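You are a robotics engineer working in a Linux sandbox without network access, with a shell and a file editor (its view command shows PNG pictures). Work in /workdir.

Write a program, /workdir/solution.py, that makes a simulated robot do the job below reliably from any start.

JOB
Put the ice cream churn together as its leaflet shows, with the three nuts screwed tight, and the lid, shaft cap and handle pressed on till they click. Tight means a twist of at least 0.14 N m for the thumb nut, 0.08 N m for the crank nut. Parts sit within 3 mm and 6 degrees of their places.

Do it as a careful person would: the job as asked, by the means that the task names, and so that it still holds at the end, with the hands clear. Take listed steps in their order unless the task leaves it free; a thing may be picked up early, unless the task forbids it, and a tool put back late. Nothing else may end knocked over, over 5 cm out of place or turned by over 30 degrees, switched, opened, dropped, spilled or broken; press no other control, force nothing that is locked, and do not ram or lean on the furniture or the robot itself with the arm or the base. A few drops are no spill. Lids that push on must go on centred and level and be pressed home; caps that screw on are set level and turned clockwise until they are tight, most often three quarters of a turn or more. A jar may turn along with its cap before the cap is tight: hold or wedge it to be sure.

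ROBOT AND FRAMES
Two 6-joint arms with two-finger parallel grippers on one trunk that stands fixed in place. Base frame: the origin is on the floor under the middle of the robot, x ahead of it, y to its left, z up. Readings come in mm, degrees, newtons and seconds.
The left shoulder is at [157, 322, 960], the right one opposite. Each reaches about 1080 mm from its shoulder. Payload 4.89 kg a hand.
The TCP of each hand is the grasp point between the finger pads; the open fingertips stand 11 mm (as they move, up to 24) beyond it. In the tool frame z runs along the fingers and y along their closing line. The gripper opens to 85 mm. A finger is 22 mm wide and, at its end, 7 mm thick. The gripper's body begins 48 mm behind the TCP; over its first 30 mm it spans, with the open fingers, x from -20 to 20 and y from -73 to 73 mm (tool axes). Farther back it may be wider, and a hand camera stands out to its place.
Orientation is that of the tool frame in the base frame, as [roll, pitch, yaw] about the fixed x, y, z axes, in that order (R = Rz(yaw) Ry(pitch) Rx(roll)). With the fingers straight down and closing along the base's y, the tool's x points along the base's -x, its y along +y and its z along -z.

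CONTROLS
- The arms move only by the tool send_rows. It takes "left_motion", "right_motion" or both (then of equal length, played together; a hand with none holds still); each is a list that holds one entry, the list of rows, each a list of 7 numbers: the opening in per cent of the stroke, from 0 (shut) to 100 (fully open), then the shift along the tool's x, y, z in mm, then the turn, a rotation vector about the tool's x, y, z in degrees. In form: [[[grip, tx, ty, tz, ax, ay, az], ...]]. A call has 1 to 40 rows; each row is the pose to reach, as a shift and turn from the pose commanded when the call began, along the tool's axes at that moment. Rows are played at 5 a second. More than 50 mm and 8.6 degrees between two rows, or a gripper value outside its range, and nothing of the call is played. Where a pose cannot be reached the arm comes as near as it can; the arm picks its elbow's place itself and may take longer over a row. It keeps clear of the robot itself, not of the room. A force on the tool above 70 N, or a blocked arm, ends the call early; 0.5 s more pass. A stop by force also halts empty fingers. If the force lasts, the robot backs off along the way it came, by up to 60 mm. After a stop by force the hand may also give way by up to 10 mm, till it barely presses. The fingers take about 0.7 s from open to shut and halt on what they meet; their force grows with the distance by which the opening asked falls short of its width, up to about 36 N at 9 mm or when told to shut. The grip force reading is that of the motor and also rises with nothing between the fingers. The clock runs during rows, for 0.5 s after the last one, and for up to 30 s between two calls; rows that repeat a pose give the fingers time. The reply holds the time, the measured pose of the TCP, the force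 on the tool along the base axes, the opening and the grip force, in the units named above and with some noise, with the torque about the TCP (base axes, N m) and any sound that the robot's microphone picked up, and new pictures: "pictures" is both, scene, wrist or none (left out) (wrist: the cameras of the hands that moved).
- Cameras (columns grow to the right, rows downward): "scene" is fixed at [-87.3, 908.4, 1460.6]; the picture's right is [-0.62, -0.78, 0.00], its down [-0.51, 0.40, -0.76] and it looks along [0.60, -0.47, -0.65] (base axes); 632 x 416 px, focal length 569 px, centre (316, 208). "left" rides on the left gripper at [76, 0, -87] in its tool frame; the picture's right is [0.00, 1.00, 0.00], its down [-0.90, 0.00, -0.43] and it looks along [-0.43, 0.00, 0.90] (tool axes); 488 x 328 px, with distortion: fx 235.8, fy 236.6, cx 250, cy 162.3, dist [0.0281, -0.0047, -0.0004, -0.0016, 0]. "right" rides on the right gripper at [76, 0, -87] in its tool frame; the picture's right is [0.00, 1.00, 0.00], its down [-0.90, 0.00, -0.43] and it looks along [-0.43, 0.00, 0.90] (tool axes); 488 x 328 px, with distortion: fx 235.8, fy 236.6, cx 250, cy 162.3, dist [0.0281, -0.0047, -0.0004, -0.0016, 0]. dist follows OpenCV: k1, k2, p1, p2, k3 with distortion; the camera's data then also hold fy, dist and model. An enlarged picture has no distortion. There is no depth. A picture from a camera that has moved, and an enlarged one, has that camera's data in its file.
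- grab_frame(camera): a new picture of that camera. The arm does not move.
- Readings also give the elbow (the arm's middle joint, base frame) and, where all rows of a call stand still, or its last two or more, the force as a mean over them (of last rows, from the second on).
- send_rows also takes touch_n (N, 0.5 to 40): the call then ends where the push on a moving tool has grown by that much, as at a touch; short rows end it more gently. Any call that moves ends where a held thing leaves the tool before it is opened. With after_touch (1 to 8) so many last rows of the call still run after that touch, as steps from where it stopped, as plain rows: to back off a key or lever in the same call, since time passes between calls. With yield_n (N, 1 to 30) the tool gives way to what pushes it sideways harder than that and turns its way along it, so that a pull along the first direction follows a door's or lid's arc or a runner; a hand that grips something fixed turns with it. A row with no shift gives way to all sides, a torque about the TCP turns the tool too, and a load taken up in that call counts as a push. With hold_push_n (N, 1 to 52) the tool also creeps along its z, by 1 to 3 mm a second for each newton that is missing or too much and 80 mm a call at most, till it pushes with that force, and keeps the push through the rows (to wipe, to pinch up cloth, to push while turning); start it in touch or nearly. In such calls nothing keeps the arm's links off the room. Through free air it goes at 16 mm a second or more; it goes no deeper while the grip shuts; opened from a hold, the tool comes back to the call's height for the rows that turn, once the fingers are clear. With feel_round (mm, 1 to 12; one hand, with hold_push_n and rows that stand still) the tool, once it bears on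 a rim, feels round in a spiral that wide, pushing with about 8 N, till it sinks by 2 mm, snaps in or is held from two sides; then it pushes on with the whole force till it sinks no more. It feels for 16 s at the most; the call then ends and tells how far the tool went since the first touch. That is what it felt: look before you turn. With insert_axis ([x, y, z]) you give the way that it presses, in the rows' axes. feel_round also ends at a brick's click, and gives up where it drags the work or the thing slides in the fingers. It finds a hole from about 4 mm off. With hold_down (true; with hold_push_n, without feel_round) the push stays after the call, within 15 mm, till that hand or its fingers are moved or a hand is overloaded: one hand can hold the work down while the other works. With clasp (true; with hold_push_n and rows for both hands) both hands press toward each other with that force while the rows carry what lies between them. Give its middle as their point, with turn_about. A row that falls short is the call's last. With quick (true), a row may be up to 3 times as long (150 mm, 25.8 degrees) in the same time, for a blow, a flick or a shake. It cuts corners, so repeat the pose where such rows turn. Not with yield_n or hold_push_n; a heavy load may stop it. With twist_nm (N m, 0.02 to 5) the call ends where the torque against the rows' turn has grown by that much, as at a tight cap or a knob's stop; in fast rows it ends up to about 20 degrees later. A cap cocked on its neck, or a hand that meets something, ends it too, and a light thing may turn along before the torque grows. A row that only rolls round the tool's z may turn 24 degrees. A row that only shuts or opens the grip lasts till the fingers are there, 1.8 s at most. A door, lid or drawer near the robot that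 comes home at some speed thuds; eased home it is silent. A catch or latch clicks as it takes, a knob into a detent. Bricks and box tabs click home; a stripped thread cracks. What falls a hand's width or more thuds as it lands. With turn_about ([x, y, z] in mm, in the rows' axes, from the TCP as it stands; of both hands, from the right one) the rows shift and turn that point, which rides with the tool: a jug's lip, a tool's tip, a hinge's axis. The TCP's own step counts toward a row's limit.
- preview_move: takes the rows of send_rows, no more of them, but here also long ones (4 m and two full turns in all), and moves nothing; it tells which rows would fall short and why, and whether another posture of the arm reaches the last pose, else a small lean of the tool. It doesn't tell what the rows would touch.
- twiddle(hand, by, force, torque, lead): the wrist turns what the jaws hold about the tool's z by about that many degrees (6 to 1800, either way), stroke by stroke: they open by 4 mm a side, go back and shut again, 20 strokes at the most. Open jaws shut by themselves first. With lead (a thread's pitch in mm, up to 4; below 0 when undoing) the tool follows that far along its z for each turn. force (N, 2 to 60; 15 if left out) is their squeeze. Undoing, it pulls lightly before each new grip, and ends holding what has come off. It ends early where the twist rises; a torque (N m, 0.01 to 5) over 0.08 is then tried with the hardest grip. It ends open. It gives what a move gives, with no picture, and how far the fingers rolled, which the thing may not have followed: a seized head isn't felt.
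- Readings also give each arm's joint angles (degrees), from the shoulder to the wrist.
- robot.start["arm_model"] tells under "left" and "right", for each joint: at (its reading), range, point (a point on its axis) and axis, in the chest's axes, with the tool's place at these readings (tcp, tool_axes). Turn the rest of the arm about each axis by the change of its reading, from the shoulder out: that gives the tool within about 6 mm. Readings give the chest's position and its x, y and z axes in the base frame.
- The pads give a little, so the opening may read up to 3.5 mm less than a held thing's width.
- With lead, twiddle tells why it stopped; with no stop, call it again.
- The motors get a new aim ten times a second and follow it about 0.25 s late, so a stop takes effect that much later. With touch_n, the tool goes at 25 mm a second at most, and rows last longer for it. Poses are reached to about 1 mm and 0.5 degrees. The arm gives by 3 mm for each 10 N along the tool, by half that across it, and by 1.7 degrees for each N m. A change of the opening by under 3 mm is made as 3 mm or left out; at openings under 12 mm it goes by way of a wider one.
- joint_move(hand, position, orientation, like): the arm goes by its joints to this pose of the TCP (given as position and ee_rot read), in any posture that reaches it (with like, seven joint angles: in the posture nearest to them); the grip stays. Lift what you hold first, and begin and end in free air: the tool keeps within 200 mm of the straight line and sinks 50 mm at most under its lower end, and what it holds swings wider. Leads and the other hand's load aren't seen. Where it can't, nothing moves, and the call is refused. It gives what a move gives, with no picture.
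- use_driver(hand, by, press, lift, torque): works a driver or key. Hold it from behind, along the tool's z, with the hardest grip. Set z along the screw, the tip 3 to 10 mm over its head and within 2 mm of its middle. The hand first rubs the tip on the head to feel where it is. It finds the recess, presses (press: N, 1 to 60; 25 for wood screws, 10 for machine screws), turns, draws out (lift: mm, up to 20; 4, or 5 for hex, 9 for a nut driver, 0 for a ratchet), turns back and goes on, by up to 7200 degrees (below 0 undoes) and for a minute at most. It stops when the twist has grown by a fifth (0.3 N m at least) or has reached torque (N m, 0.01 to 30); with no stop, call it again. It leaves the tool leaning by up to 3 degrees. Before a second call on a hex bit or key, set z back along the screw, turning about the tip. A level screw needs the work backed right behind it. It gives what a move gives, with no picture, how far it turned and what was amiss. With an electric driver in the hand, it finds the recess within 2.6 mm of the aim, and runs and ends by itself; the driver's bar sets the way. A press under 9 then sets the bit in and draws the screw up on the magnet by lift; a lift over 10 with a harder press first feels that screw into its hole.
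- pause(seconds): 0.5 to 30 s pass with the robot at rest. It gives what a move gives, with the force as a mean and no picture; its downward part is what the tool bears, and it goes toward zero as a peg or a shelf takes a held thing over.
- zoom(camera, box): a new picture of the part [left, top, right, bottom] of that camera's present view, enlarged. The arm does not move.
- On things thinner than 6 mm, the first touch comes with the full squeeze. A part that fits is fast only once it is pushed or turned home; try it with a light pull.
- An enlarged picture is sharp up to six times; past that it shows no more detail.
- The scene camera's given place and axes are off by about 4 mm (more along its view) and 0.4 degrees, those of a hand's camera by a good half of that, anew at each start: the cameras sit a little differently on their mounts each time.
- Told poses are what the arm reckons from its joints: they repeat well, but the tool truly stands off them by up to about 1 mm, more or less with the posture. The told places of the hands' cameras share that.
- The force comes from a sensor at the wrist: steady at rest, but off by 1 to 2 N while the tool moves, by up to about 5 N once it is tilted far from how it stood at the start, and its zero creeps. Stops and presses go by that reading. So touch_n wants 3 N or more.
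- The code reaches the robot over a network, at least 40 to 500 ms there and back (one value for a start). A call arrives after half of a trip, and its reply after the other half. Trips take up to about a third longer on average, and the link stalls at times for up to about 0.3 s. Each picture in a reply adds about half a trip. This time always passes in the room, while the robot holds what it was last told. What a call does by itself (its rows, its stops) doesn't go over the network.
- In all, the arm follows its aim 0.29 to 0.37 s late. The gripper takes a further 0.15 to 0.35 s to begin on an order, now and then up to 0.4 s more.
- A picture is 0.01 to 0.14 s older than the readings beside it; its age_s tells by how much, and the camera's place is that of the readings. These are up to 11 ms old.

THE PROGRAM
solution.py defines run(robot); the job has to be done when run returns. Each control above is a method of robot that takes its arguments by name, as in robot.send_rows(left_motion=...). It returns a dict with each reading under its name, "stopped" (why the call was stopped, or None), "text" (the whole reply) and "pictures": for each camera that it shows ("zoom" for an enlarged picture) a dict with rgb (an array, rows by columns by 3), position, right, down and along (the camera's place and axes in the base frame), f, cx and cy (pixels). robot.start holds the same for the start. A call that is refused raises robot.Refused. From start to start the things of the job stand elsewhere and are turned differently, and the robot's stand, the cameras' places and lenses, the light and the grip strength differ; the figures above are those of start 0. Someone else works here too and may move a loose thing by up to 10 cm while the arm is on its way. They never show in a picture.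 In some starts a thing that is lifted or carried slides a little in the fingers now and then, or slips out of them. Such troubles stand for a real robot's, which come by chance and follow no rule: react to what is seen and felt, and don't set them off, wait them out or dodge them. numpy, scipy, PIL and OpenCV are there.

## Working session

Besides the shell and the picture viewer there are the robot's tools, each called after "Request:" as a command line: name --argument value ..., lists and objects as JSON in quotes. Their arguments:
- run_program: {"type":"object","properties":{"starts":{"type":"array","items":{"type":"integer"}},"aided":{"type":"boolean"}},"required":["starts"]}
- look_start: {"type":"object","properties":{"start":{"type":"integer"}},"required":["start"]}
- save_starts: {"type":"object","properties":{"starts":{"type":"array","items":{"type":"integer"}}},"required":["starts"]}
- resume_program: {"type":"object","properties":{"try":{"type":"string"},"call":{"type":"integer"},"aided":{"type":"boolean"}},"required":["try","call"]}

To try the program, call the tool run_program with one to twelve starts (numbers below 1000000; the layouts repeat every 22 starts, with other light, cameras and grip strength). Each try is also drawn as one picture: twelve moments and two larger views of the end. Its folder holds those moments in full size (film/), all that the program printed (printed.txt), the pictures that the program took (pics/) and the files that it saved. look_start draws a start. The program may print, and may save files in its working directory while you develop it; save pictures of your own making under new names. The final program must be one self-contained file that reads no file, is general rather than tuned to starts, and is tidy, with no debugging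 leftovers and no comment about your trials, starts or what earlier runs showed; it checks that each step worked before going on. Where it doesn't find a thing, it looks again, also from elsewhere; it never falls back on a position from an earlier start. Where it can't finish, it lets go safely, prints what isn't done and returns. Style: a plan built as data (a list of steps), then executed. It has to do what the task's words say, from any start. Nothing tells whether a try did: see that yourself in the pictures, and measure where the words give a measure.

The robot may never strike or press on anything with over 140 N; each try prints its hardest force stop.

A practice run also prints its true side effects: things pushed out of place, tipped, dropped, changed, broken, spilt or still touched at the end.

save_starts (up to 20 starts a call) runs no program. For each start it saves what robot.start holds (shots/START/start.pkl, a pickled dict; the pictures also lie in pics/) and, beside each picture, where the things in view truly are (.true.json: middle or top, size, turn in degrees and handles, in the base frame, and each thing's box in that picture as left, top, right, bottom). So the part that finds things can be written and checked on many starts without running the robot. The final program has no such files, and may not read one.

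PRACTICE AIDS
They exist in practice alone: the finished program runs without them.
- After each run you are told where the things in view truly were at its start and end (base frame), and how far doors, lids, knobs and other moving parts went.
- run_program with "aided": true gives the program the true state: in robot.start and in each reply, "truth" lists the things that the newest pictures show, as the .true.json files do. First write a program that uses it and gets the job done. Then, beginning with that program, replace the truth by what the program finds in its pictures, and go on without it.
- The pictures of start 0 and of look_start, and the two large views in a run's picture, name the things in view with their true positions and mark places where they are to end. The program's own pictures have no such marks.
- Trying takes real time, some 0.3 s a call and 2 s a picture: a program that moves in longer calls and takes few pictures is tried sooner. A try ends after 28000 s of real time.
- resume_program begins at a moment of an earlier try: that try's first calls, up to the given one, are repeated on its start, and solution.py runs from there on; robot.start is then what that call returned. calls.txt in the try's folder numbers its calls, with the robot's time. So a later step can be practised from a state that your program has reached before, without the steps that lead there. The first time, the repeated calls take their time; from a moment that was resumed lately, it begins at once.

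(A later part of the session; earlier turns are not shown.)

```bash
cd /workdir; cat dev/job.py
```

```text
# ---------------------------------------------------------------- the plan

CRANK_BEARING = -60.0  # from the line that runs from the shaft to the pin, as the leaflet shows it from above


def any_way(parts):
    return np.arange(0.0, 360.0, 15.0)


def across_tub(parts):
    return parts["tub"].pose.yaw + np.array([0.0, 180.0])


def on_shaft(parts):
    return parts["dasher"].pose.yaw + np.arange(30.0, 390.0, 60.0)


def in_mesh(parts):
    """The small gear's yaws that put a gap against the large gear's nearest tooth and let the crank point inward."""
    line = parts["bridge"].pose.yaw
    yaws = 198 - 1.8 * wrap(parts["large gear"].pose.yaw - line, 20) + np.arange(0.0, 360.0, 36.0)
    return line + yaws[np.abs(wrap(yaws + 30, 180)) < 32]


def inward(parts):
    """The crank's yaw that has its end over the tub's foot, where pressing on the handle cannot tip the churn."""
    line = parts["bridge"].pose.yaw
    return [line + 180 + wrap(parts["small gear"].pose.yaw + 30 - line, 180)]


class Step(NamedTuple):
    part: str
    onto: str
    seat: tuple  # of the part's foot, in the frame of the part that it goes onto
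    entry: float  # how far over its seat the part first meets the work
    yaws: object = any_way
    beside: str = ""  # a second part that it has to fit
    finish: str = ""  # "press" or "screw"
    stand: float = 0.0  # how far over its seat it stands till it is pressed or screwed home
    pitch: float = 0.0
    twist: float = 0.0


PLAN = [
    Step("canister", "tub", (0, 0, 12), 88),
    Step("dasher", "canister", (0, 0, 4), 104),
    Step("lid", "canister", (0, 0, 101), 52, beside="dasher", finish="press", stand=1.6),
    Step("bridge", "tub", (0, 0, 138), 27, across_tub),
    Step("first thumb nut", "tub", (76, 0, 147.8), 12.2, finish="screw", stand=7.3, pitch=1.25, twist=0.14),
    Step("second thumb nut", "tub", (-76, 0, 147.8), 12.2, finish="screw", stand=7.3, pitch=1.25, twist=0.14),
    Step("large gear", "dasher", (0, 0, 132), 17, on_shaft),
    Step("shaft cap", "large gear", (0, 0, 10), 7.5, finish="press", stand=1.6),
    Step("small gear", "bridge", (35, 0, 10), 50, in_mesh, beside="large gear"),
    Step("crank", "small gear", (0, 0, 26), 24, inward),
    Step("crank nut", "bridge", (35, 0, 50.5), 9.5, finish="screw", stand=6.0, pitch=1.0, twist=0.08),
    Step("handle", "crank", (66, 0, 8.8), 18, finish="press", stand=1.6),
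]


# ---------------------------------------------------------------- the workplace

SEARCH_ORDER = ("tub", "bridge", "lid", "large gear", "small gear", "handle", "first thumb nut", "second thumb nut",
                "canister", "dasher", "shaft cap", "crank", "crank nut")
FRONT_EYES = ((-220, 230, 480), (-220, 0, 480), (-220, -230, 480))
SIDE_EYES = ((-40, -330, 400), (-330, 0, 350), (-40, 300, 400))
SIDESTEPS = ((-65, 0, 0), (-55, 0, -25), (-35, 50, -5), (-35, -50, -5), (0, 60, -5), (0, -60, -5), (50, 0, -20))
TRANSIT_Z = TABLE_Z + 180
MARGIN = 12.0


class Scene:
    """What is known of the table and the things on it, and the moves and looks that keep it known."""

    def __init__(self, robot):
        self.arm, self.helper = Arm(robot, "left"), Arm(robot, "right")
        self.parts = {name: Part(name) for name in SEARCH_ORDER}
        self.tub = self.parts["tub"]
        self.table = find_table([plain_view(picture) for picture in robot.start["pictures"].values()])
        self.leaflet, self.hue = self.table @ LEAFLET_ON_TABLE, None
        self.held, self.hold = None, None  # the part in the hand, and its pose in the tool frame

    def placed(self, *without):
        return [part for part in self.parts.values() if part.pose and part is not self.held and part not in without]

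    def things(self, *without):
        """Shapes and poses of all that stands on the table, but for some parts."""
        return [(LEAFLET, self.leaflet)] + [(part.shape, part.pose) for part in self.placed(*without)]

    def obstacles(self, *without, sunk=0.0):
        """The table, with its top lowered by sunk, the bench beside it, the leaflet and the parts."""
        boxes = [box(self.table, (-300, 300), (-380, 380), (-60, -sunk)),
                 box(self.table, (-30, 900), (365, 1200), (-30, 175)), box(self.leaflet, (0, 100), (-225, 225), (0, 310))]
        return boxes + [one for part in self.placed(*without) for one in boxes_of(part.shape, part.pose)]

    def load(self):
        """Points on the held part, in the tool frame."""
        return self.hold(self.held.shape.corners) if self.held else None

    def free(self, pose):
        return self.arm.gap([pose], self.obstacles(), self.arm.width, self.load())

    def raised(self, pose, floor):
        """The pose lifted till hand and load are over the floor, and drawn in till it is within reach."""
        balls = hand_balls(self.arm.width)
        lowest = (pose(balls[:, :3])[:, 2] - balls[:, 3]).min()
        if self.held:
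            lowest = min(lowest, pose(self.load())[:, 2].min())
        pose = pose.shifted(UP * max(0.0, floor - lowest))
        for _ in range(25):
            if self.arm.spare(pose) > 8:
                break
            pose = pose.shifted(10 * unit(level(self.arm.base - pose.p)))
        return pose

    def route(self, start, goal):
        """Stations of a clear way, or None. Longer ways go over the top of all that may stand on the table."""
        need = max(min(MARGIN, self.free(start) - 1, self.free(goal) - 1), -1)
        ways = [[start, goal]] if np.linalg.norm(level(goal.p - start.p)) < 90 else []
        ways += [[start, self.raised(start, TRANSIT_Z + lift), self.raised(goal, TRANSIT_Z + lift), goal]
                 for lift in (0, 30, 60, 100, 150)]
        boxes, load = self.obstacles(), self.load()
        for way in ways:
            if self.arm.gap(self.arm.path(*way, step=12), boxes, self.arm.width, load) >= need:
                return [way[0]] + [b for a, b in zip(way, way[1:]) if max(apart(a, b)) > 0.01]
        return None

    def move(self, poses, widths=None, **options):
        """Play poses with the working arm. Returns why it stopped; a part that slips out is trouble."""
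        stopped = self.arm.play(poses, widths, **options)
        if self.held and (self.arm.opening < self.held.grip.width - 5 or "left the tool" in (stopped or "")):
            part, self.held = self.held, None
            part.pose, part.astray = self.arm.pose @ self.hold, True
            raise Trouble(f"the {part.name} slipped out of the fingers")
        return stopped

    def go(self, goal, width=None):
        """Move through free air. Empty fingers take the given width on the last of the way."""
        arm = self.arm
        way = self.route(arm.aim, goal)
        if way is None:
            raise Trouble("there is no clear way for the arm")
        poses = arm.path(*way, step=60 if self.held else 100, swing=20, eased=True) + [goal]
        widths = [arm.width] * len(poses)
        if width is not None and not self.held:
            widths[-3:] = [width] * len(widths[-3:])
        stopped = self.move(poses, widths, quick=True)
        arm.aim = arm.pose
        if stopped:
            raise Trouble(f"the arm was stopped on its way ({stopped})")

    def past_hand(self, view):
        """The view, knowing that the held part hides some of it."""
        if self.held:
            view.blockers.append((self.held.shape, view.tool @ self.hold))
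        return view

    def survey_views(self, eyes):
        """Overlapping enlarged views of the table from places given in its frame."""
        views = []
        for x, y, z in eyes:
            eye, target = self.table([x, y, z]), self.table([max(x, -110), 0.75 * y, 0])
            pose = self.raised(gaze(eye, target, self.table.yaw, -18 if self.held else 0), TRANSIT_Z)
            if self.route(self.arm.aim, pose):
                self.go(pose, STROKE)
                views += [self.past_hand(self.arm.zoom(np.array([u, v]), 0.28))
                          for u in (0.28, 0.72) for v in ((0.28,) if self.held else (0.28, 0.72))]
        return views

    def survey(self):
        """Find the table's edges, the leaflet and the parts."""
        views = self.survey_views(FRONT_EYES)
        top, _ = fit(TABLE, self.table.shifted(-18 * UP), views, (12, 12, 0.1, 0.01, 0.01, 1.5), spans=(14, 8, 4))
        self.table = top.shifted(18 * UP)
        self.hue, self.leaflet = table_hue(views, self.table), find_leaflet(views, self.table)[0]
        missing = [part for part in self.parts.values() if not self.pick_out(part, part.rests[:1], views)]
        if missing:
            views += self.survey_views(SIDE_EYES)
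            for part in missing:
                self.pick_out(part, part.rests[:1], views)
        note("survey", self.table.p, self.table.yaw, self.table.inv()(self.leaflet.p), len(views))  #DBG

    def riders(self, part):
        return [other for other in self.parts.values() if other.mounted] if part is self.tub else []

    def relocate(self, part, pose):
        """Note a part's new pose; what is mounted goes along with the tub."""
        for rider in self.riders(part):
            rider.pose = pose @ part.pose.inv() @ rider.pose
        part.pose, part.astray = pose, False

    def pick_out(self, part, rests, views):
        """Look for a loose part in the views; tells whether it is there."""
        riders = self.riders(part)
        pose, score = find_part(part, rests, views, self.table, self.hue, self.things(part, *riders), riders)
        note("pick_out", part.name, score, pose and pose.p, pose and pose.yaw, pose and pose.tilt, truth(self, part))  #DBG
        if score > 0.45:
            if riders and abs(wrap(pose.yaw - part.pose.yaw)) > 90:
                pose = swung(pose, pose.p, 180)
            self.relocate(part, pose)
        return score > 0.45

    def hunt(self, part):
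        """Look for a part that is not where it was thought to be: nearby first, then from all over."""
        rounds = [FRONT_EYES, SIDE_EYES]
        if part.pose:
            x, y, _ = self.table.inv()(part.middle)
            rounds.insert(0, [(x - 130, y - 60, 400), (x - 130, y + 60, 400)])
        if part is not self.tub:
            part.pose = None
        for eyes in rounds:
            if self.pick_out(part, part.rests, self.survey_views(eyes)):
                return
        raise Trouble(f"the {part.name} is nowhere to be seen")

    def tub_outline(self):
        return self.tub.pose(self.tub.shape.corners * [1.12, 1.12, 1.05])

    def calibrate(self):
        """Learn how the hand camera sits, from views of the tub from several sides."""
        arm = self.arm
        for attempt in range(3):
            if attempt or self.tub.astray:
                self.hunt(self.tub)
            centre, views = self.tub.pose([0, 0, 100]), []
            for yaw, side, height in ((90, 60, 230), (0, 150, 200), (0, -30, 290), (-90, 90, 220), (-170, 40, 240),
                                      (170, 110, 260), (45, 120, 240), (-45, 120, 240), (20, 200, 160)):
                yaw += bearing(centre - arm.base)
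                pose = gaze(centre + UP * height - side * heading(yaw), centre, yaw, -8)
                if len(views) < 5 and self.free(pose) > MARGIN and self.route(arm.aim, pose):
                    self.go(pose)
                    views.append(arm.look(self.tub_outline()))
            mount, pose, misfit = calibrate(self.tub.shape, upright([*centre[:2], TABLE_Z], self.tub.pose.yaw), views)
            quality = min(fit(self.tub.shape, pose, [view], (0.1,) * 6, spans=(2,))[1] for view in views)
            note("calibrate", len(views), mount.p, rotvec(mount.R), pose.p, pose.yaw, misfit, quality)  #DBG
            if len(views) > 2 and misfit < 1 and quality > 0.5:
                arm.mount, self.tub.pose = mount, pose
                return
        raise Trouble("the views of the tub do not agree")

    def sight(self, hover, *subjects, width=None):
        """Go to hover by way of a place beside it. For each set of points, views from both places."""
        marks = np.vstack(subjects)
        hand = [(finger_shape(width or self.arm.opening), Pose())] + ([(self.held.shape, self.hold)] if self.held else [])

        def hidden(pose):
            backs = [(shape, (pose @ seat).inv()) for shape, seat in hand]
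            return np.any([shape.hides(back(marks), back(pose(CAMERA.p))) for shape, back in backs], 0).mean()

        need = min(MARGIN, self.free(hover)) - 2
        beside = [pose for pose in (hover @ Pose(shift) for shift in SIDESTEPS) if self.free(pose) > need]
        beside = [pose for _, pose in sorted(enumerate(beside), key=lambda pair: hidden(pair[1]) + 0.06 * pair[0])]
        views = []
        for station in (*beside[:1], hover):
            self.go(station, width)
            views.append([self.past_hand(self.arm.look(points)) for points in subjects])
        return [list(column) for column in zip(*views)]

    def measure(self, part, views, reach, turning, spread):
        """Fit a part within reach (mm) and turning (degrees) of its known pose. Returns the pose and its quality."""
        shape, others, standing = part.shape, self.things(part), part.pose.tilt < 20
        turning = min(turning, shape.period / 2) if standing else turning
        poses = [swung(part.pose, part.middle, angle) for angle in np.arange(-(turning // 4), turning // 4 + 1) * 4]
        pose, _ = search(shape, poses, views, disc_of(reach, 1.0), 1.5, others)
        spread = (*spread[:5], spread[5] if turning else 0.01)
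        if turning and standing and shape.period < 360:
            pose, _ = fit(shape, Pose(pose.p, part.pose.R), views, (*spread[:5], 0.01), others, (4,))
            pose = best_turn(shape, pose, views, turning, others)
        pose, quality = fit(shape, pose, views, spread, others)
        note("measure", part.name, quality, pose.p, pose.yaw, pose.tilt, "moved", pose.p - part.pose.p, wrap(pose.yaw - part.pose.yaw), truth(self, part))  #DBG
        show(part, pose, views, others)  #DBG
        return pose, quality

    def inspect(self, hover, focus=None):
        """Go to hover over the tub and measure the tub. Returns close views of focus, or None if the tub has gone."""
        views = self.sight(hover, self.tub_outline(), *([] if focus is None else [focus]))
        pose, quality = self.measure(self.tub, views[0], 12, 14, (4, 4, 0.7, 0.01, 0.01, 3))
        if quality < 0.55:
            self.hunt(self.tub)
            return None
        self.relocate(self.tub, pose)
        return views[-1]


# ---------------------------------------------------------------- taking and carrying

def grasps(part, leans):
    """Tool poses, in the part's frame, that close the fingers on a level line across it."""
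    grip, up = part.grip, part.pose.R[2]
    lines = grip.lines
    if abs(up[2]) < 0.98:
        across = (bearing(up) + 90, bearing(up) - 90)
        lines = [line for line in across if np.abs(wrap(np.array(grip.lines) - line)).min() < 11]
< truncated lines 295-492 >
...   for _ in range(8):
            if part.astray:
                self.hunt(part)
            tool, place = self.direct_grasp(step, part), None
            if tool is None:
                tool, place = self.shunt_plan(part)
            if self.locate(part, tool):
                self.take(part, tool)
                if place is None:
                    return
                self.set_down(place)
        raise Trouble(f"the {part.name} could not be taken")

    def refit(self, part, views):
        """Measure a mounted part again, within the play that it has."""
        leaning = 2.0 if part.kind in ("dasher", "crank") else 0.01
        pose, quality = self.measure(part, views, 2, 16, (1, 1, 0.2, leaning, leaning, 5))
        if quality > 0.4:
            part.pose = pose

    def aim_at_seat(self, step):
        """Bring the held part over its seat and measure the work there. Returns the seat."""
        near = [self.parts[name] for name in (step.onto, step.beside) if name not in ("", "tub")]
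        for _ in range(3):
            seat, merit = self.best_seat(step, self.hold, self.arm.roll(self.arm.aim))
            if merit == -np.inf:
                raise Trouble(f"the hand cannot get at the seat of the {step.part}")
            hover = (seat @ self.hold.inv()).shifted(UP * (step.entry + 22))
            focus = np.vstack([ball(seat.p + UP * step.entry / 2, 36), ball(near[-1].middle, 36)]) if near else None
            views = self.inspect(hover, focus)
            if views:
                for part in near:
                    self.refit(part, views)
                self.check_hold()
                found = min(self.seats(step), key=lambda other: abs(wrap(other.yaw - seat.yaw)))
                if apart(found, seat)[1] < 25:
                    return found
        raise Trouble(f"the seat of the {step.part} cannot be made out")

    def insert(self, step, seat):
        """Lower the held part onto its seat, feeling about where it catches, and let it go there."""
        arm, part, goal = self.arm, self.held, seat @ self.hold.inv()
        mouth = goal.shifted(UP * step.entry)
        if step.beside == "dasher":
            mouth = mouth.shifted(level(self.parts["dasher"].pose(UP * SHAPES["dasher"].height) - seat.p))
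        for rise in (11, 4):
            self.move(arm.line(arm.aim, mouth.shifted(UP * rise), step=8, swing=5))
            arm.aim = arm.pose
        if step.entry > 15:
            self.lower(mouth.shifted(-5 * UP), step=1.5)
        spins = (0, 5, -5) if step.yaws not in (any_way, across_tub) else (0,)
        tries = [(0 * UP, spin) for spin in spins] + [(radius * heading(angle), spins[k % len(spins)]) for k, (
            radius, angle) in enumerate([(1.4, a) for a in range(0, 360, 60)] + [(2.8, a) for a in range(20, 360, 40)])]
        for k, (offset, spin) in enumerate(tries):
            down = swung(goal, seat.p, spin).shifted(offset + UP * (step.stand - 6))
            if k:
                self.move(arm.path(arm.aim, arm.aim.shifted(2 * UP), Pose([*down.p[:2], arm.aim.p[2] + 2], down.R)))
            for touch in (4, 10):
                if not self.lower(down, touch):
                    raise Trouble(f"the {part.name} met nothing at its seat")
                left = arm.pose.p[2] - goal.p[2] - step.stand
                note("insert", step.part, k, touch, left, arm.force, truth(self, part))  #DBG
                if left < 1:
                    break
            if left < min(4.5, 0.55 * (step.entry - step.stand)):
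                self.let_go(9)
                part.pose, part.mounted = upright(seat.p + UP * step.stand, part.pose.yaw), True
                return
        raise Trouble(f"the {part.name} does not go onto its seat")

    def over(self, part, clear):
        """A tool pose from above, with the fingertips so far over a mounted part, as near the present roll as can be."""
        arm = self.arm
        top = part.pose(UP * part.shape.height) + UP * (clear + fingertip(12))
        poses = [Pose(top, tool_axes(arm.aim.yaw + 180 + angle)) for angle in sorted(range(-180, 180, 15), key=abs)]
        return max(poses, key=lambda pose: min(self.free(pose.shifted(UP * max(0, 15 - clear))), 10))

    def press(self, step, part):
        """Push on the part with the fingertips, harder and harder, till it clicks."""
        arm = self.arm
        if "snap" not in arm.sounds:
            top = self.over(part, 0)
            width = 14 if part.kind == "lid" else 0
            arm.play(arm.path(arm.aim, arm.aim.shifted(UP * max(0, top.p[2] + 8 - arm.aim.p[2])), top.shifted(8 * UP), step=12))
            arm.grip(width)
            arm.aim = arm.pose
            if not self.lower(top.shifted(-8 * UP), step=2) or abs(arm.pose.p[2] - top.p[2]) > 5:
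                raise Trouble(f"the {part.name} is not under the fingertips")
            zero = arm.force[2]
            note("top", arm.pose.p[2] - top.p[2])  #DBG
            for force in (14, 22, 30, 38, 45, 52, 55):
                arm.play(arm.line(arm.aim, arm.aim.shifted(-UP * max(0.5, GIVE * (force + zero - arm.force[2]))), step=2))
                note("press", force, arm.pose.p[2] - top.p[2], arm.force, arm.sounds)  #DBG
                if "snap" in arm.sounds or arm.reply["stopped"]:
                    break
            arm.play(arm.line(arm.aim, top.shifted(4 * UP), step=5))
        if "snap" not in arm.sounds:
            raise Trouble(f"the {part.name} did not click")

    def sweep(self, part, tool):
        """The widest range of the wrist's roll in which the hand can turn round a nut."""
        arm, boxes = self.arm, self.obstacles(part, self.tub)
        best = run = []
        for roll in range(-165, 166, 5):
            clear = arm.gap([swung(tool, tool.p, roll - arm.roll(tool))], boxes, open_width(part, 7)) > 2.5
            run = run + [roll] if clear else []
            best = max(best, run, key=len)
        if len(best) < 10:
            raise Trouble(f"there is no room to turn the {part.name}")
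        return best[0], best[-1]

    def twirl(self, axis, roll, pitch=0.0, pace=22.0):
        """Rows that turn the hand on a nut's axis to this roll of the wrist, following the thread."""
        arm = self.arm
        start, by = Pose([*axis[:2], arm.aim.p[2]], tool_axes(arm.aim.yaw + 180)), roll - arm.roll(arm.aim)
        return [swung(start, start.p, angle).shifted(UP * pitch * angle / 360)
                for angle in np.linspace(0, by, int(abs(by) / pace) + 2)[1:]]

    def regrip(self, part, axis, roll):
        """Open, turn back and take the nut again."""
        arm, back = self.arm, self.twirl(axis, roll)
        arm.play([arm.aim, *back, back[-1], back[-1]], [open_width(part, 7)] * (len(back) + 2) + [0], quick=True)
        if abs(arm.opening - part.grip.width) > 4:
            raise Trouble(f"the {part.name} is not between the fingers")

    def screw(self, step, part):
        """Turn a nut down, stroke by stroke, and then little by little till it takes its twist."""
        arm, axis = self.arm, part.pose.p
        left = axis[2] - self.seats(step)[0].p[2]
        tool = Pose(axis + UP * (part.grip.height + fingertip(part.grip.width) - part.grip.depth), self.over(part, 0).R)
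        low, high = self.sweep(part, tool.shifted(-UP * left))
        note("sweep", low, high, left)  #DBG
        if np.linalg.norm(arm.aim.p - tool.p) > 10:
            self.go(swung(tool, axis, high - arm.roll(tool)).shifted(25 * UP), open_width(part, 9))
            tool = Pose(tool.p, arm.aim.R)
        if self.lower(tool):
            raise Trouble(f"the fingers met something on their way to the {part.name}")
        self.regrip(part, axis, high)
        arm.play([arm.aim.shifted(-UP)])
        idle, stopped = [arm.moment[2]], None
        while not stopped:
            roll, brisk = arm.roll(arm.aim), (left - 0.9) * 360 / step.pitch
            if left < -3:
                raise Trouble(f"the {part.name} does not draw tight")
            if roll < low + 10:
                self.regrip(part, axis, high)
            elif brisk > 40:
                stopped = arm.play(self.twirl(axis, max(low, roll - brisk), step.pitch), twist_nm=0.12, quick=True)
            else:
                stopped = arm.play(self.twirl(axis, low, step.pitch, 6)[:40], twist_nm=0.1)
            left -= step.pitch * max(0.0, roll - arm.roll(arm.aim)) / 360
            idle.append(arm.moment[2])
            note("stroke", left, arm.force, arm.moment, stopped)  #DBG
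        self.tighten(step, part, axis, (low, high), float(np.median(idle)))

    def tighten(self, step, part, axis, rolls, zero):
        """Turn on by small steps till the nut resists with more than the twist asked."""
        arm, twists, best = self.arm, [0.0, 0.0], 0.0
        for count in range(45):
            if arm.roll(arm.aim) < rolls[0]:
                self.regrip(part, axis, rolls[1])
            arm.play(self.twirl(axis, arm.roll(arm.aim) - 1.5) * 2)
            twists.append(arm.moment[2] - zero)
            best = max(best, np.mean(twists[-3:]))
            note("tighten", arm.roll(arm.pose), arm.force, arm.moment, zero, best)  #DBG
            if best > step.twist + (0.05 if count < 30 else 0.025):
                arm.grip(open_width(part, 7))
                return
        raise Trouble(f"the {part.name} does not take its twist")

    def offset(self, step, part):
        """Look at a part that should be mounted. Returns how far aside and how high over its seat it is, or None."""
        for _ in range(2):
            views = self.inspect(self.over(part, 30 if part.shape.height < 60 else 15), ball(part.middle, part.shape.size + 16))
            if views:
                break
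        else:
            raise Trouble("the tub cannot be made out")
        seat, fits = self.seats(step)[0].p, []
        for rise in sorted({0.0, step.stand, step.entry / 2, step.entry}):
            part.pose = Pose(seat + UP * rise, part.pose.R)
            leaning = 2.0 if part.kind in ("dasher", "crank") else 0.5
            fits.append(self.measure(part, views, 2, 12, (1, 1, 2, leaning, leaning, 4)))
            if fits[-1][1] > 0.7:
                break
        part.pose, quality = max(fits, key=lambda pair: pair[1])
        note("offset", part.name, quality, part.pose.p - seat, part.pose.tilt)  #DBG
        if quality < 0.4:
            part.mounted, part.astray = False, True
            return None
        return np.linalg.norm(level(part.pose.p - seat)), part.pose.p[2] - seat[2]

    def withdraw(self):
        """Get the hand, with what it holds, clear of the work."""
        if self.held:
            self.lift_clear()
        else:
            self.back_off(45)

    def mount(self, step):
        """Carry out one step and check it; after a mishap, take stock and try again."""
        part, failures = self.parts[step.part], 0
        while True:
            try:
                if self.held and failures % 2 == 0:
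                    self.put_aside()
                if not part.mounted:
                    if not self.held:
                        self.fetch(step, part)
                    seat = self.aim_at_seat(step)
                    self.arm.sounds = ""
                    self.insert(step, seat)
                if step.finish:
                    getattr(self, step.finish)(step, part)
                self.withdraw()
                offset = self.offset(step, part)
                if offset and offset[0] < 2.5 and abs(offset[1]) < 2.0 and part.pose.tilt < 5:
                    return
                raise Trouble(f"the {part.name} is not on its seat")
            except Trouble as trouble:
                failures += 1
                if failures > 6:
                    raise
                print(f"{trouble}; trying again")
                note("TROUBLE", trouble)  #DBG
                self.take_stock(step, part)

    def take_stock(self, step, part):
        """After a mishap: withdraw, and see whether a part that was let go at its seat is still there."""
        try:
            if not self.held and self.arm.width == 0 and self.arm.opening > 3:
                self.arm.grip(self.arm.opening + 8)
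            self.withdraw()
            seat = self.seats(step)[0]
            if not self.held and part.pose and (part.mounted or np.linalg.norm(level(part.pose.p - seat.p)) < 5):
                part.pose, part.mounted, part.astray = upright(seat.p, part.pose.yaw), True, False
                offset = self.offset(step, part)
                part.mounted = bool(offset) and offset[0] < 2.5 and offset[1] < step.stand + 2
        except Trouble as trouble:
            print(trouble)

    def turn_crank(self):
        """Lead the crank by its handle to where the leaflet shows it."""
        arm, crank, handle, bridge = self.arm, self.parts["crank"], self.parts["handle"], self.parts["bridge"]
        for _ in range(3):
            axis, by = crank.pose.p, wrap(bridge.pose.yaw + CRANK_BEARING - crank.pose.yaw)
            if abs(by) < 3:
                return
            slack = 3.0
            angles = np.linspace(0, by + np.sign(by) * np.degrees(slack / 2 / 66), int(abs(by) / 4.5) + 2)
            top = handle.pose(UP * 20) + UP * fingertip(handle.grip.width)
            ways = [[swung(Pose(top, tool_axes(crank.pose.yaw + flip)), axis, angle) for angle in angles] for flip in (0, 180)]
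            way = max(ways, key=lambda way: (np.abs(np.diff([arm.roll(pose) for pose in way])).max() < 30) * 100
                      + max(-99, arm.gap(way, self.obstacles(handle, crank), open_width(handle, 9))))
            self.go(way[0].shifted(35 * UP), open_width(handle, 9))
            if not self.lower(way[0], step=4):
                arm.grip(open_width(handle, slack))
                arm.play(way[1:], touch_n=6)
                arm.grip(open_width(handle, 9))
            turned = wrap(arm.pose.yaw - way[0].yaw)
            for name, ratio in (("crank", 1), ("handle", 1), ("small gear", 1), ("large gear", -1 / 1.8)):
                part = self.parts[name]
                part.pose = swung(part.pose, axis if ratio == 1 else part.pose.p, ratio * turned)
            self.withdraw()
            views = self.inspect(self.over(handle, 30), ball(crank.middle, 60))
            if views:
                before = crank.pose
                self.refit(crank, views)
                handle.pose = crank.pose @ before.inv() @ handle.pose


def run(robot):
    fitter = resumed(robot) if RESUME else Fitter(robot)  #DBG
    mark("start", fitter)  #DBG
    if not RESUME:  #DBG
        helper = fitter.helper
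        helper.play(helper.line(helper.aim, Pose([300, -680, 1120], tool_axes(-30)), step=100, swing=20, eased=True), quick=True)
        fitter.survey()
        fitter.calibrate()
    for step in PLAN:
        if not fitter.parts[step.part].mounted:
            mark(step.part, fitter)  #DBG
            fitter.mount(step)
    mark("turn", fitter)  #DBG
    fitter.turn_crank()
    mark("end", fitter)  #DBG
```

```bash
cd /workdir; sed -n 285,500p dev/job.py
```

```text
# ---------------------------------------------------------------- taking and carrying

def grasps(part, leans):
    """Tool poses, in the part's frame, that close the fingers on a level line across it."""
    grip, up = part.grip, part.pose.R[2]
    lines = grip.lines
    if abs(up[2]) < 0.98:
        across = (bearing(up) + 90, bearing(up) - 90)
        lines = [line for line in across if np.abs(wrap(np.array(grip.lines) - line)).min() < 11]
    for line in lines:
        for lean in leans:
            R = turn("z", line - 90) @ turn("y", lean) @ np.diag([-1.0, 1.0, -1.0])
            if up @ R[:, 2] < -0.45:
                contact = np.array([np.clip(-15 * up @ R[:, 0], -5, 5), 0, fingertip(grip.width) - grip.depth])
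                tool = Pose(UP * grip.height + heading(line) * grip.aside - R @ contact, R)
                tips = (part.pose @ tool)([[x, 0, fingertip(grip.width)] for x in (-11, 11)])
                yield tool.shifted(up * max(0.0, TABLE_Z + 2 - tips[:, 2].min()))


def approach(goal):
    """The poses from a hover down to a grasp."""
    return [goal @ Pose([0, 0, -back]) for back in (55, 40, 25, 12, 0)]


def open_width(part, slack=18):
    return min(STROKE, part.grip.width + slack)


class Handler(Scene):
    """Takes parts from the table and puts them down again."""

    def grasp_room(self, part, goal):
        """How much room the hand has to take or leave a part, up to what is of use."""
        poses = [*approach(goal), goal.shifted(25 * UP)]
        gap = self.arm.gap(poses, self.obstacles(part, sunk=10), open_width(part))
        return min(gap, 10.0, self.arm.spare(*poses))

    def spots(self, part):
        """Free places on the table within easy reach, the best first."""
        boxes, rated = self.obstacles(part)[1:], []
        for x in range(-240, 20, 30):
            for y in range(-300, 301, 30):
                spot = self.table([x, y, 0])
                balls = np.array([[*(spot + UP * z), part.shape.size * 0.5 + z / 2] for z in (10, 60, 110, 160)])
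                if 400 < np.linalg.norm(level(spot - self.arm.base)) < 800:
                    rated.append((min(clearance(boxes, balls), 35) - np.linalg.norm(spot - part.middle) / 40, spot))
        return [spot for _, spot in sorted(rated, key=lambda pair: -pair[0])]

    def place_for(self, part, tool, stance, roll):
        """A free place where the part, held so, can be left in this stance; or None."""
        for spot in self.spots(part)[:8]:
            places = [upright(spot, yaw) @ stance for yaw in range(0, 360, 20)]
            rooms = [self.grasp_room(part, place @ tool) for place in places]
            merits = [(room - abs(self.arm.roll(place @ tool) - roll) / 100, place)
                      for room, place in zip(rooms, places) if room > 7]
            if merits:
                return max(merits, key=lambda pair: pair[0])[1]
        return None

    def shunt_plan(self, part):
        """A grasp, and a place within easy reach where the part then stands upright, or nearer to upright."""
        tilt, options = part.pose.tilt, []
        for tool in grasps(part, range(-180, 180, 10)):
            goal = part.pose @ tool
            room = self.grasp_room(part, goal)
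            for rest in part.rests if room > 2 else ():
                for sign in (-1, 1) if rest.tilt < max(tilt - 30, 1) else ():
                    R = from_rotvec(goal.R[:, 1] * sign * (tilt - rest.tilt)) @ part.pose.R
                    lean = max(180 - Pose(R=axes @ tool.R).tilt for axes in (part.pose.R, R))
                    if abs(Pose(R=R).tilt - rest.tilt) < 3 and lean < 62:
                        options.append((room - lean / 6 - rest.tilt / 5, tool, part.resting(R)))
        for _, tool, stance in sorted(options, key=lambda option: -option[0])[:12]:
            place = self.place_for(part, tool, stance, self.arm.roll(part.pose @ tool))
            if place:
                return tool, place
        raise Trouble(f"the {part.name} cannot be taken where it lies")

    def locate(self, part, tool):
        """Look at a loose part from over a grasp. Tells whether it lies so that the grasp will do."""
        before = part.pose
        (views,) = self.sight(approach(before @ tool)[0], ball(part.middle, part.shape.size + 8), width=open_width(part))
        pose, quality = self.measure(part, views, 8, 16, (4, 4, 1.0, 0.01, 0.01, 5))
        colour = colour_match(part, pose, views[-1:], self.hue, self.things(part))
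        note("colour", colour)  #DBG
        if quality < 0.4 or colour < 0.15:
            part.astray = True
            return False
        self.relocate(part, pose)
        return apart(pose @ tool, before @ tool)[0] < 10 and self.grasp_room(part, pose @ tool) > 1

    def back_off(self, by=55):
        """Draw the hand back along its fingers, as far as it reaches."""
        arm = self.arm
        while by > 5 and arm.spare(arm.aim @ Pose([0, 0, -by])) < 2:
            by -= 5
        self.move(arm.line(arm.aim, arm.aim @ Pose([0, 0, -by]), step=25, eased=True))
        arm.aim = arm.pose

    def lift_clear(self):
        """Raise the held part till it is clear of what it stood on or in."""
        arm = self.arm
        rises = [rise for rise in range(25, 140, 5) if arm.spare(arm.aim.shifted(UP * rise)) > 0]
        clear = [rise for rise in rises if self.free(arm.aim.shifted(UP * rise)) > 5]
        self.move(arm.line(arm.aim, arm.aim.shifted(UP * (clear or rises or [10])[0]), step=10))
        arm.aim = arm.pose

    def close_on(self, part, tool):
        """Go down to a part that has just been located and close the fingers on it."""
        arm, goal = self.arm, part.pose @ tool
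        if arm.play(arm.path(arm.aim, approach(goal)[1], goal, step=5, swing=5), touch_n=5):
            raise Trouble(f"the fingers met something on their way to the {part.name}")
        arm.grip(0)
        note("take", part.name, arm.opening, (arm.pose.inv() @ part.pose).p - tool.inv().p, truth(self, part))  #DBG
        if not -4.5 < arm.opening - part.grip.width < 3:
            arm.grip(open_width(part))
            raise Trouble(f"the fingers missed the {part.name}")

    def take(self, part, tool):
        self.close_on(part, tool)
        hold, contact = self.arm.pose.inv() @ part.pose, UP * part.grip.height
        hold.p[1] += tool.inv()(contact)[1] - hold(contact)[1]  # the fingers draw it to their middle
        self.held, self.hold, part.mounted = part, hold, False
        self.lift_clear()
        self.check_hold()

    def check_hold(self):
        """Look at the part in the hand and note how it sits."""
        arm, shape = self.arm, self.held.shape
        view = arm.look((arm.pose @ self.hold)(ball(shape.centre, shape.size + 6)))
        pose, spin = view.tool @ self.hold, 2.0 if shape.period else 0.01
        firm, quality = fit(shape, pose, [view], (0.3, 0.3, 0.5, 0.3, 0.5, spin), axes=view.tool.R)
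        slid, slid_quality = fit(shape, pose, [view], (4, 0.3, 4, 0.3, 5, spin), spans=(20, 12, 6, 4, 2), axes=view.tool.R)
        note("hold", self.held.name, *[(round(q, 2), (view.tool.inv() @ p).p - self.hold.p, rotvec((view.tool.inv() @ p).R @ self.hold.R.T)) for p, q in ((firm, quality), (slid, slid_quality))])  #DBG
        shifted = np.linalg.norm(slid(shape.centre) - firm(shape.centre)) > 1.5 or apart(slid, firm)[1] > 2
        self.hold = view.tool.inv() @ (slid if shifted and slid_quality > quality - 0.02 or slid_quality > quality + 0.1 else firm)
        show(self.held, view.tool @ self.hold, [view], ())  #DBG

    def let_go(self, slack):
        part = self.held
        part.pose, self.held = self.arm.pose @ self.hold, None
        self.arm.grip(open_width(part, slack))

    def lower(self, goal, touch=4.0, step=2.5):
        """Go straight to a pose unless the hand meets something first; tells whether it did."""
        arm = self.arm
        step = max(step, np.linalg.norm(goal.p - arm.aim.p) / 39)
        return bool(self.move(arm.line(arm.aim, goal, step=step, swing=3), touch_n=touch))

    def set_down(self, place):
        """Stand the held part on the table."""
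        part = self.held
        self.go((place @ self.hold.inv()).shifted(25 * UP))
        self.check_hold()
        self.lower((place @ self.hold.inv()).shifted(-5 * UP))
        self.let_go(18)
        part.pose = place
        self.back_off()

    def put_aside(self):
        """Leave the held part upright on a free place."""
        part = self.held
        part.pose = self.arm.pose @ self.hold
        place = self.place_for(part, self.hold.inv(), Pose(), self.arm.roll(self.arm.aim))
        if place is None:
            raise Trouble(f"there is no free place for the {part.name}")
        self.set_down(place)


# ---------------------------------------------------------------- putting together

class Fitter(Handler):
    """Carries out the steps of the plan."""

    def seats(self, step):
        base = self.parts[step.onto].pose
        return [upright(base(step.seat), yaw) for yaw in step.yaws(self.parts)]

    def seat_room(self, step, goal):
        """How much room the hand has over a seat, up to what is of use."""
        part = self.parts[step.part]
        poses = [goal.shifted(UP * rise) for rise in np.linspace(5, step.entry + 22, 5)]
        gap = self.arm.gap(poses, self.obstacles(part), open_width(part, 9))
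        return min(gap, 6.0, self.arm.spare(*poses) / 2)

    def best_seat(self, step, hold, roll):
        """The seat that suits this hold best, coming from this roll of the wrist, and its merit."""
        def merit(seat):
            goal = seat @ hold.inv()
            room = self.seat_room(step, goal)
            pin_near = unit(level(self.arm.base - seat.p)) @ seat.R[:, 0] if step.yaws is across_tub else 0
            return room + 3 * pin_near - abs(self.arm.roll(goal) - roll) / 300 if room > 1 else -np.inf
        return max(((seat, merit(seat)) for seat in self.seats(step)), key=lambda pair: pair[1])

    def direct_grasp(self, step, part):
        """The best grasp from straight above that also serves to mount the part, or None."""
        best, now = (-np.inf, None), self.arm.roll(self.arm.aim)
        for tool in grasps(part, [0]) if part.pose.tilt < 11 else ():
            goal = part.pose @ tool
            room, roll = self.grasp_room(part, goal), self.arm.roll(goal)
            merit = room - abs(roll - now) / 300 - abs(roll) / 200
            if room > 1.5 and merit + 9 > best[0]:
                best = max(best, (merit + self.best_seat(step, tool.inv(), roll)[1], tool), key=lambda pair: pair[0])
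        return best[1]

    def fetch(self, step, part):
        """Get the part into the hand, upright and held from above."""
        for _ in range(8):
            if part.astray:
                self.hunt(part)
            tool, place = self.direct_grasp(step, part), None
            if tool is None:
                tool, place = self.shunt_plan(part)
            if self.locate(part, tool):
                self.take(part, tool)
                if place is None:
```

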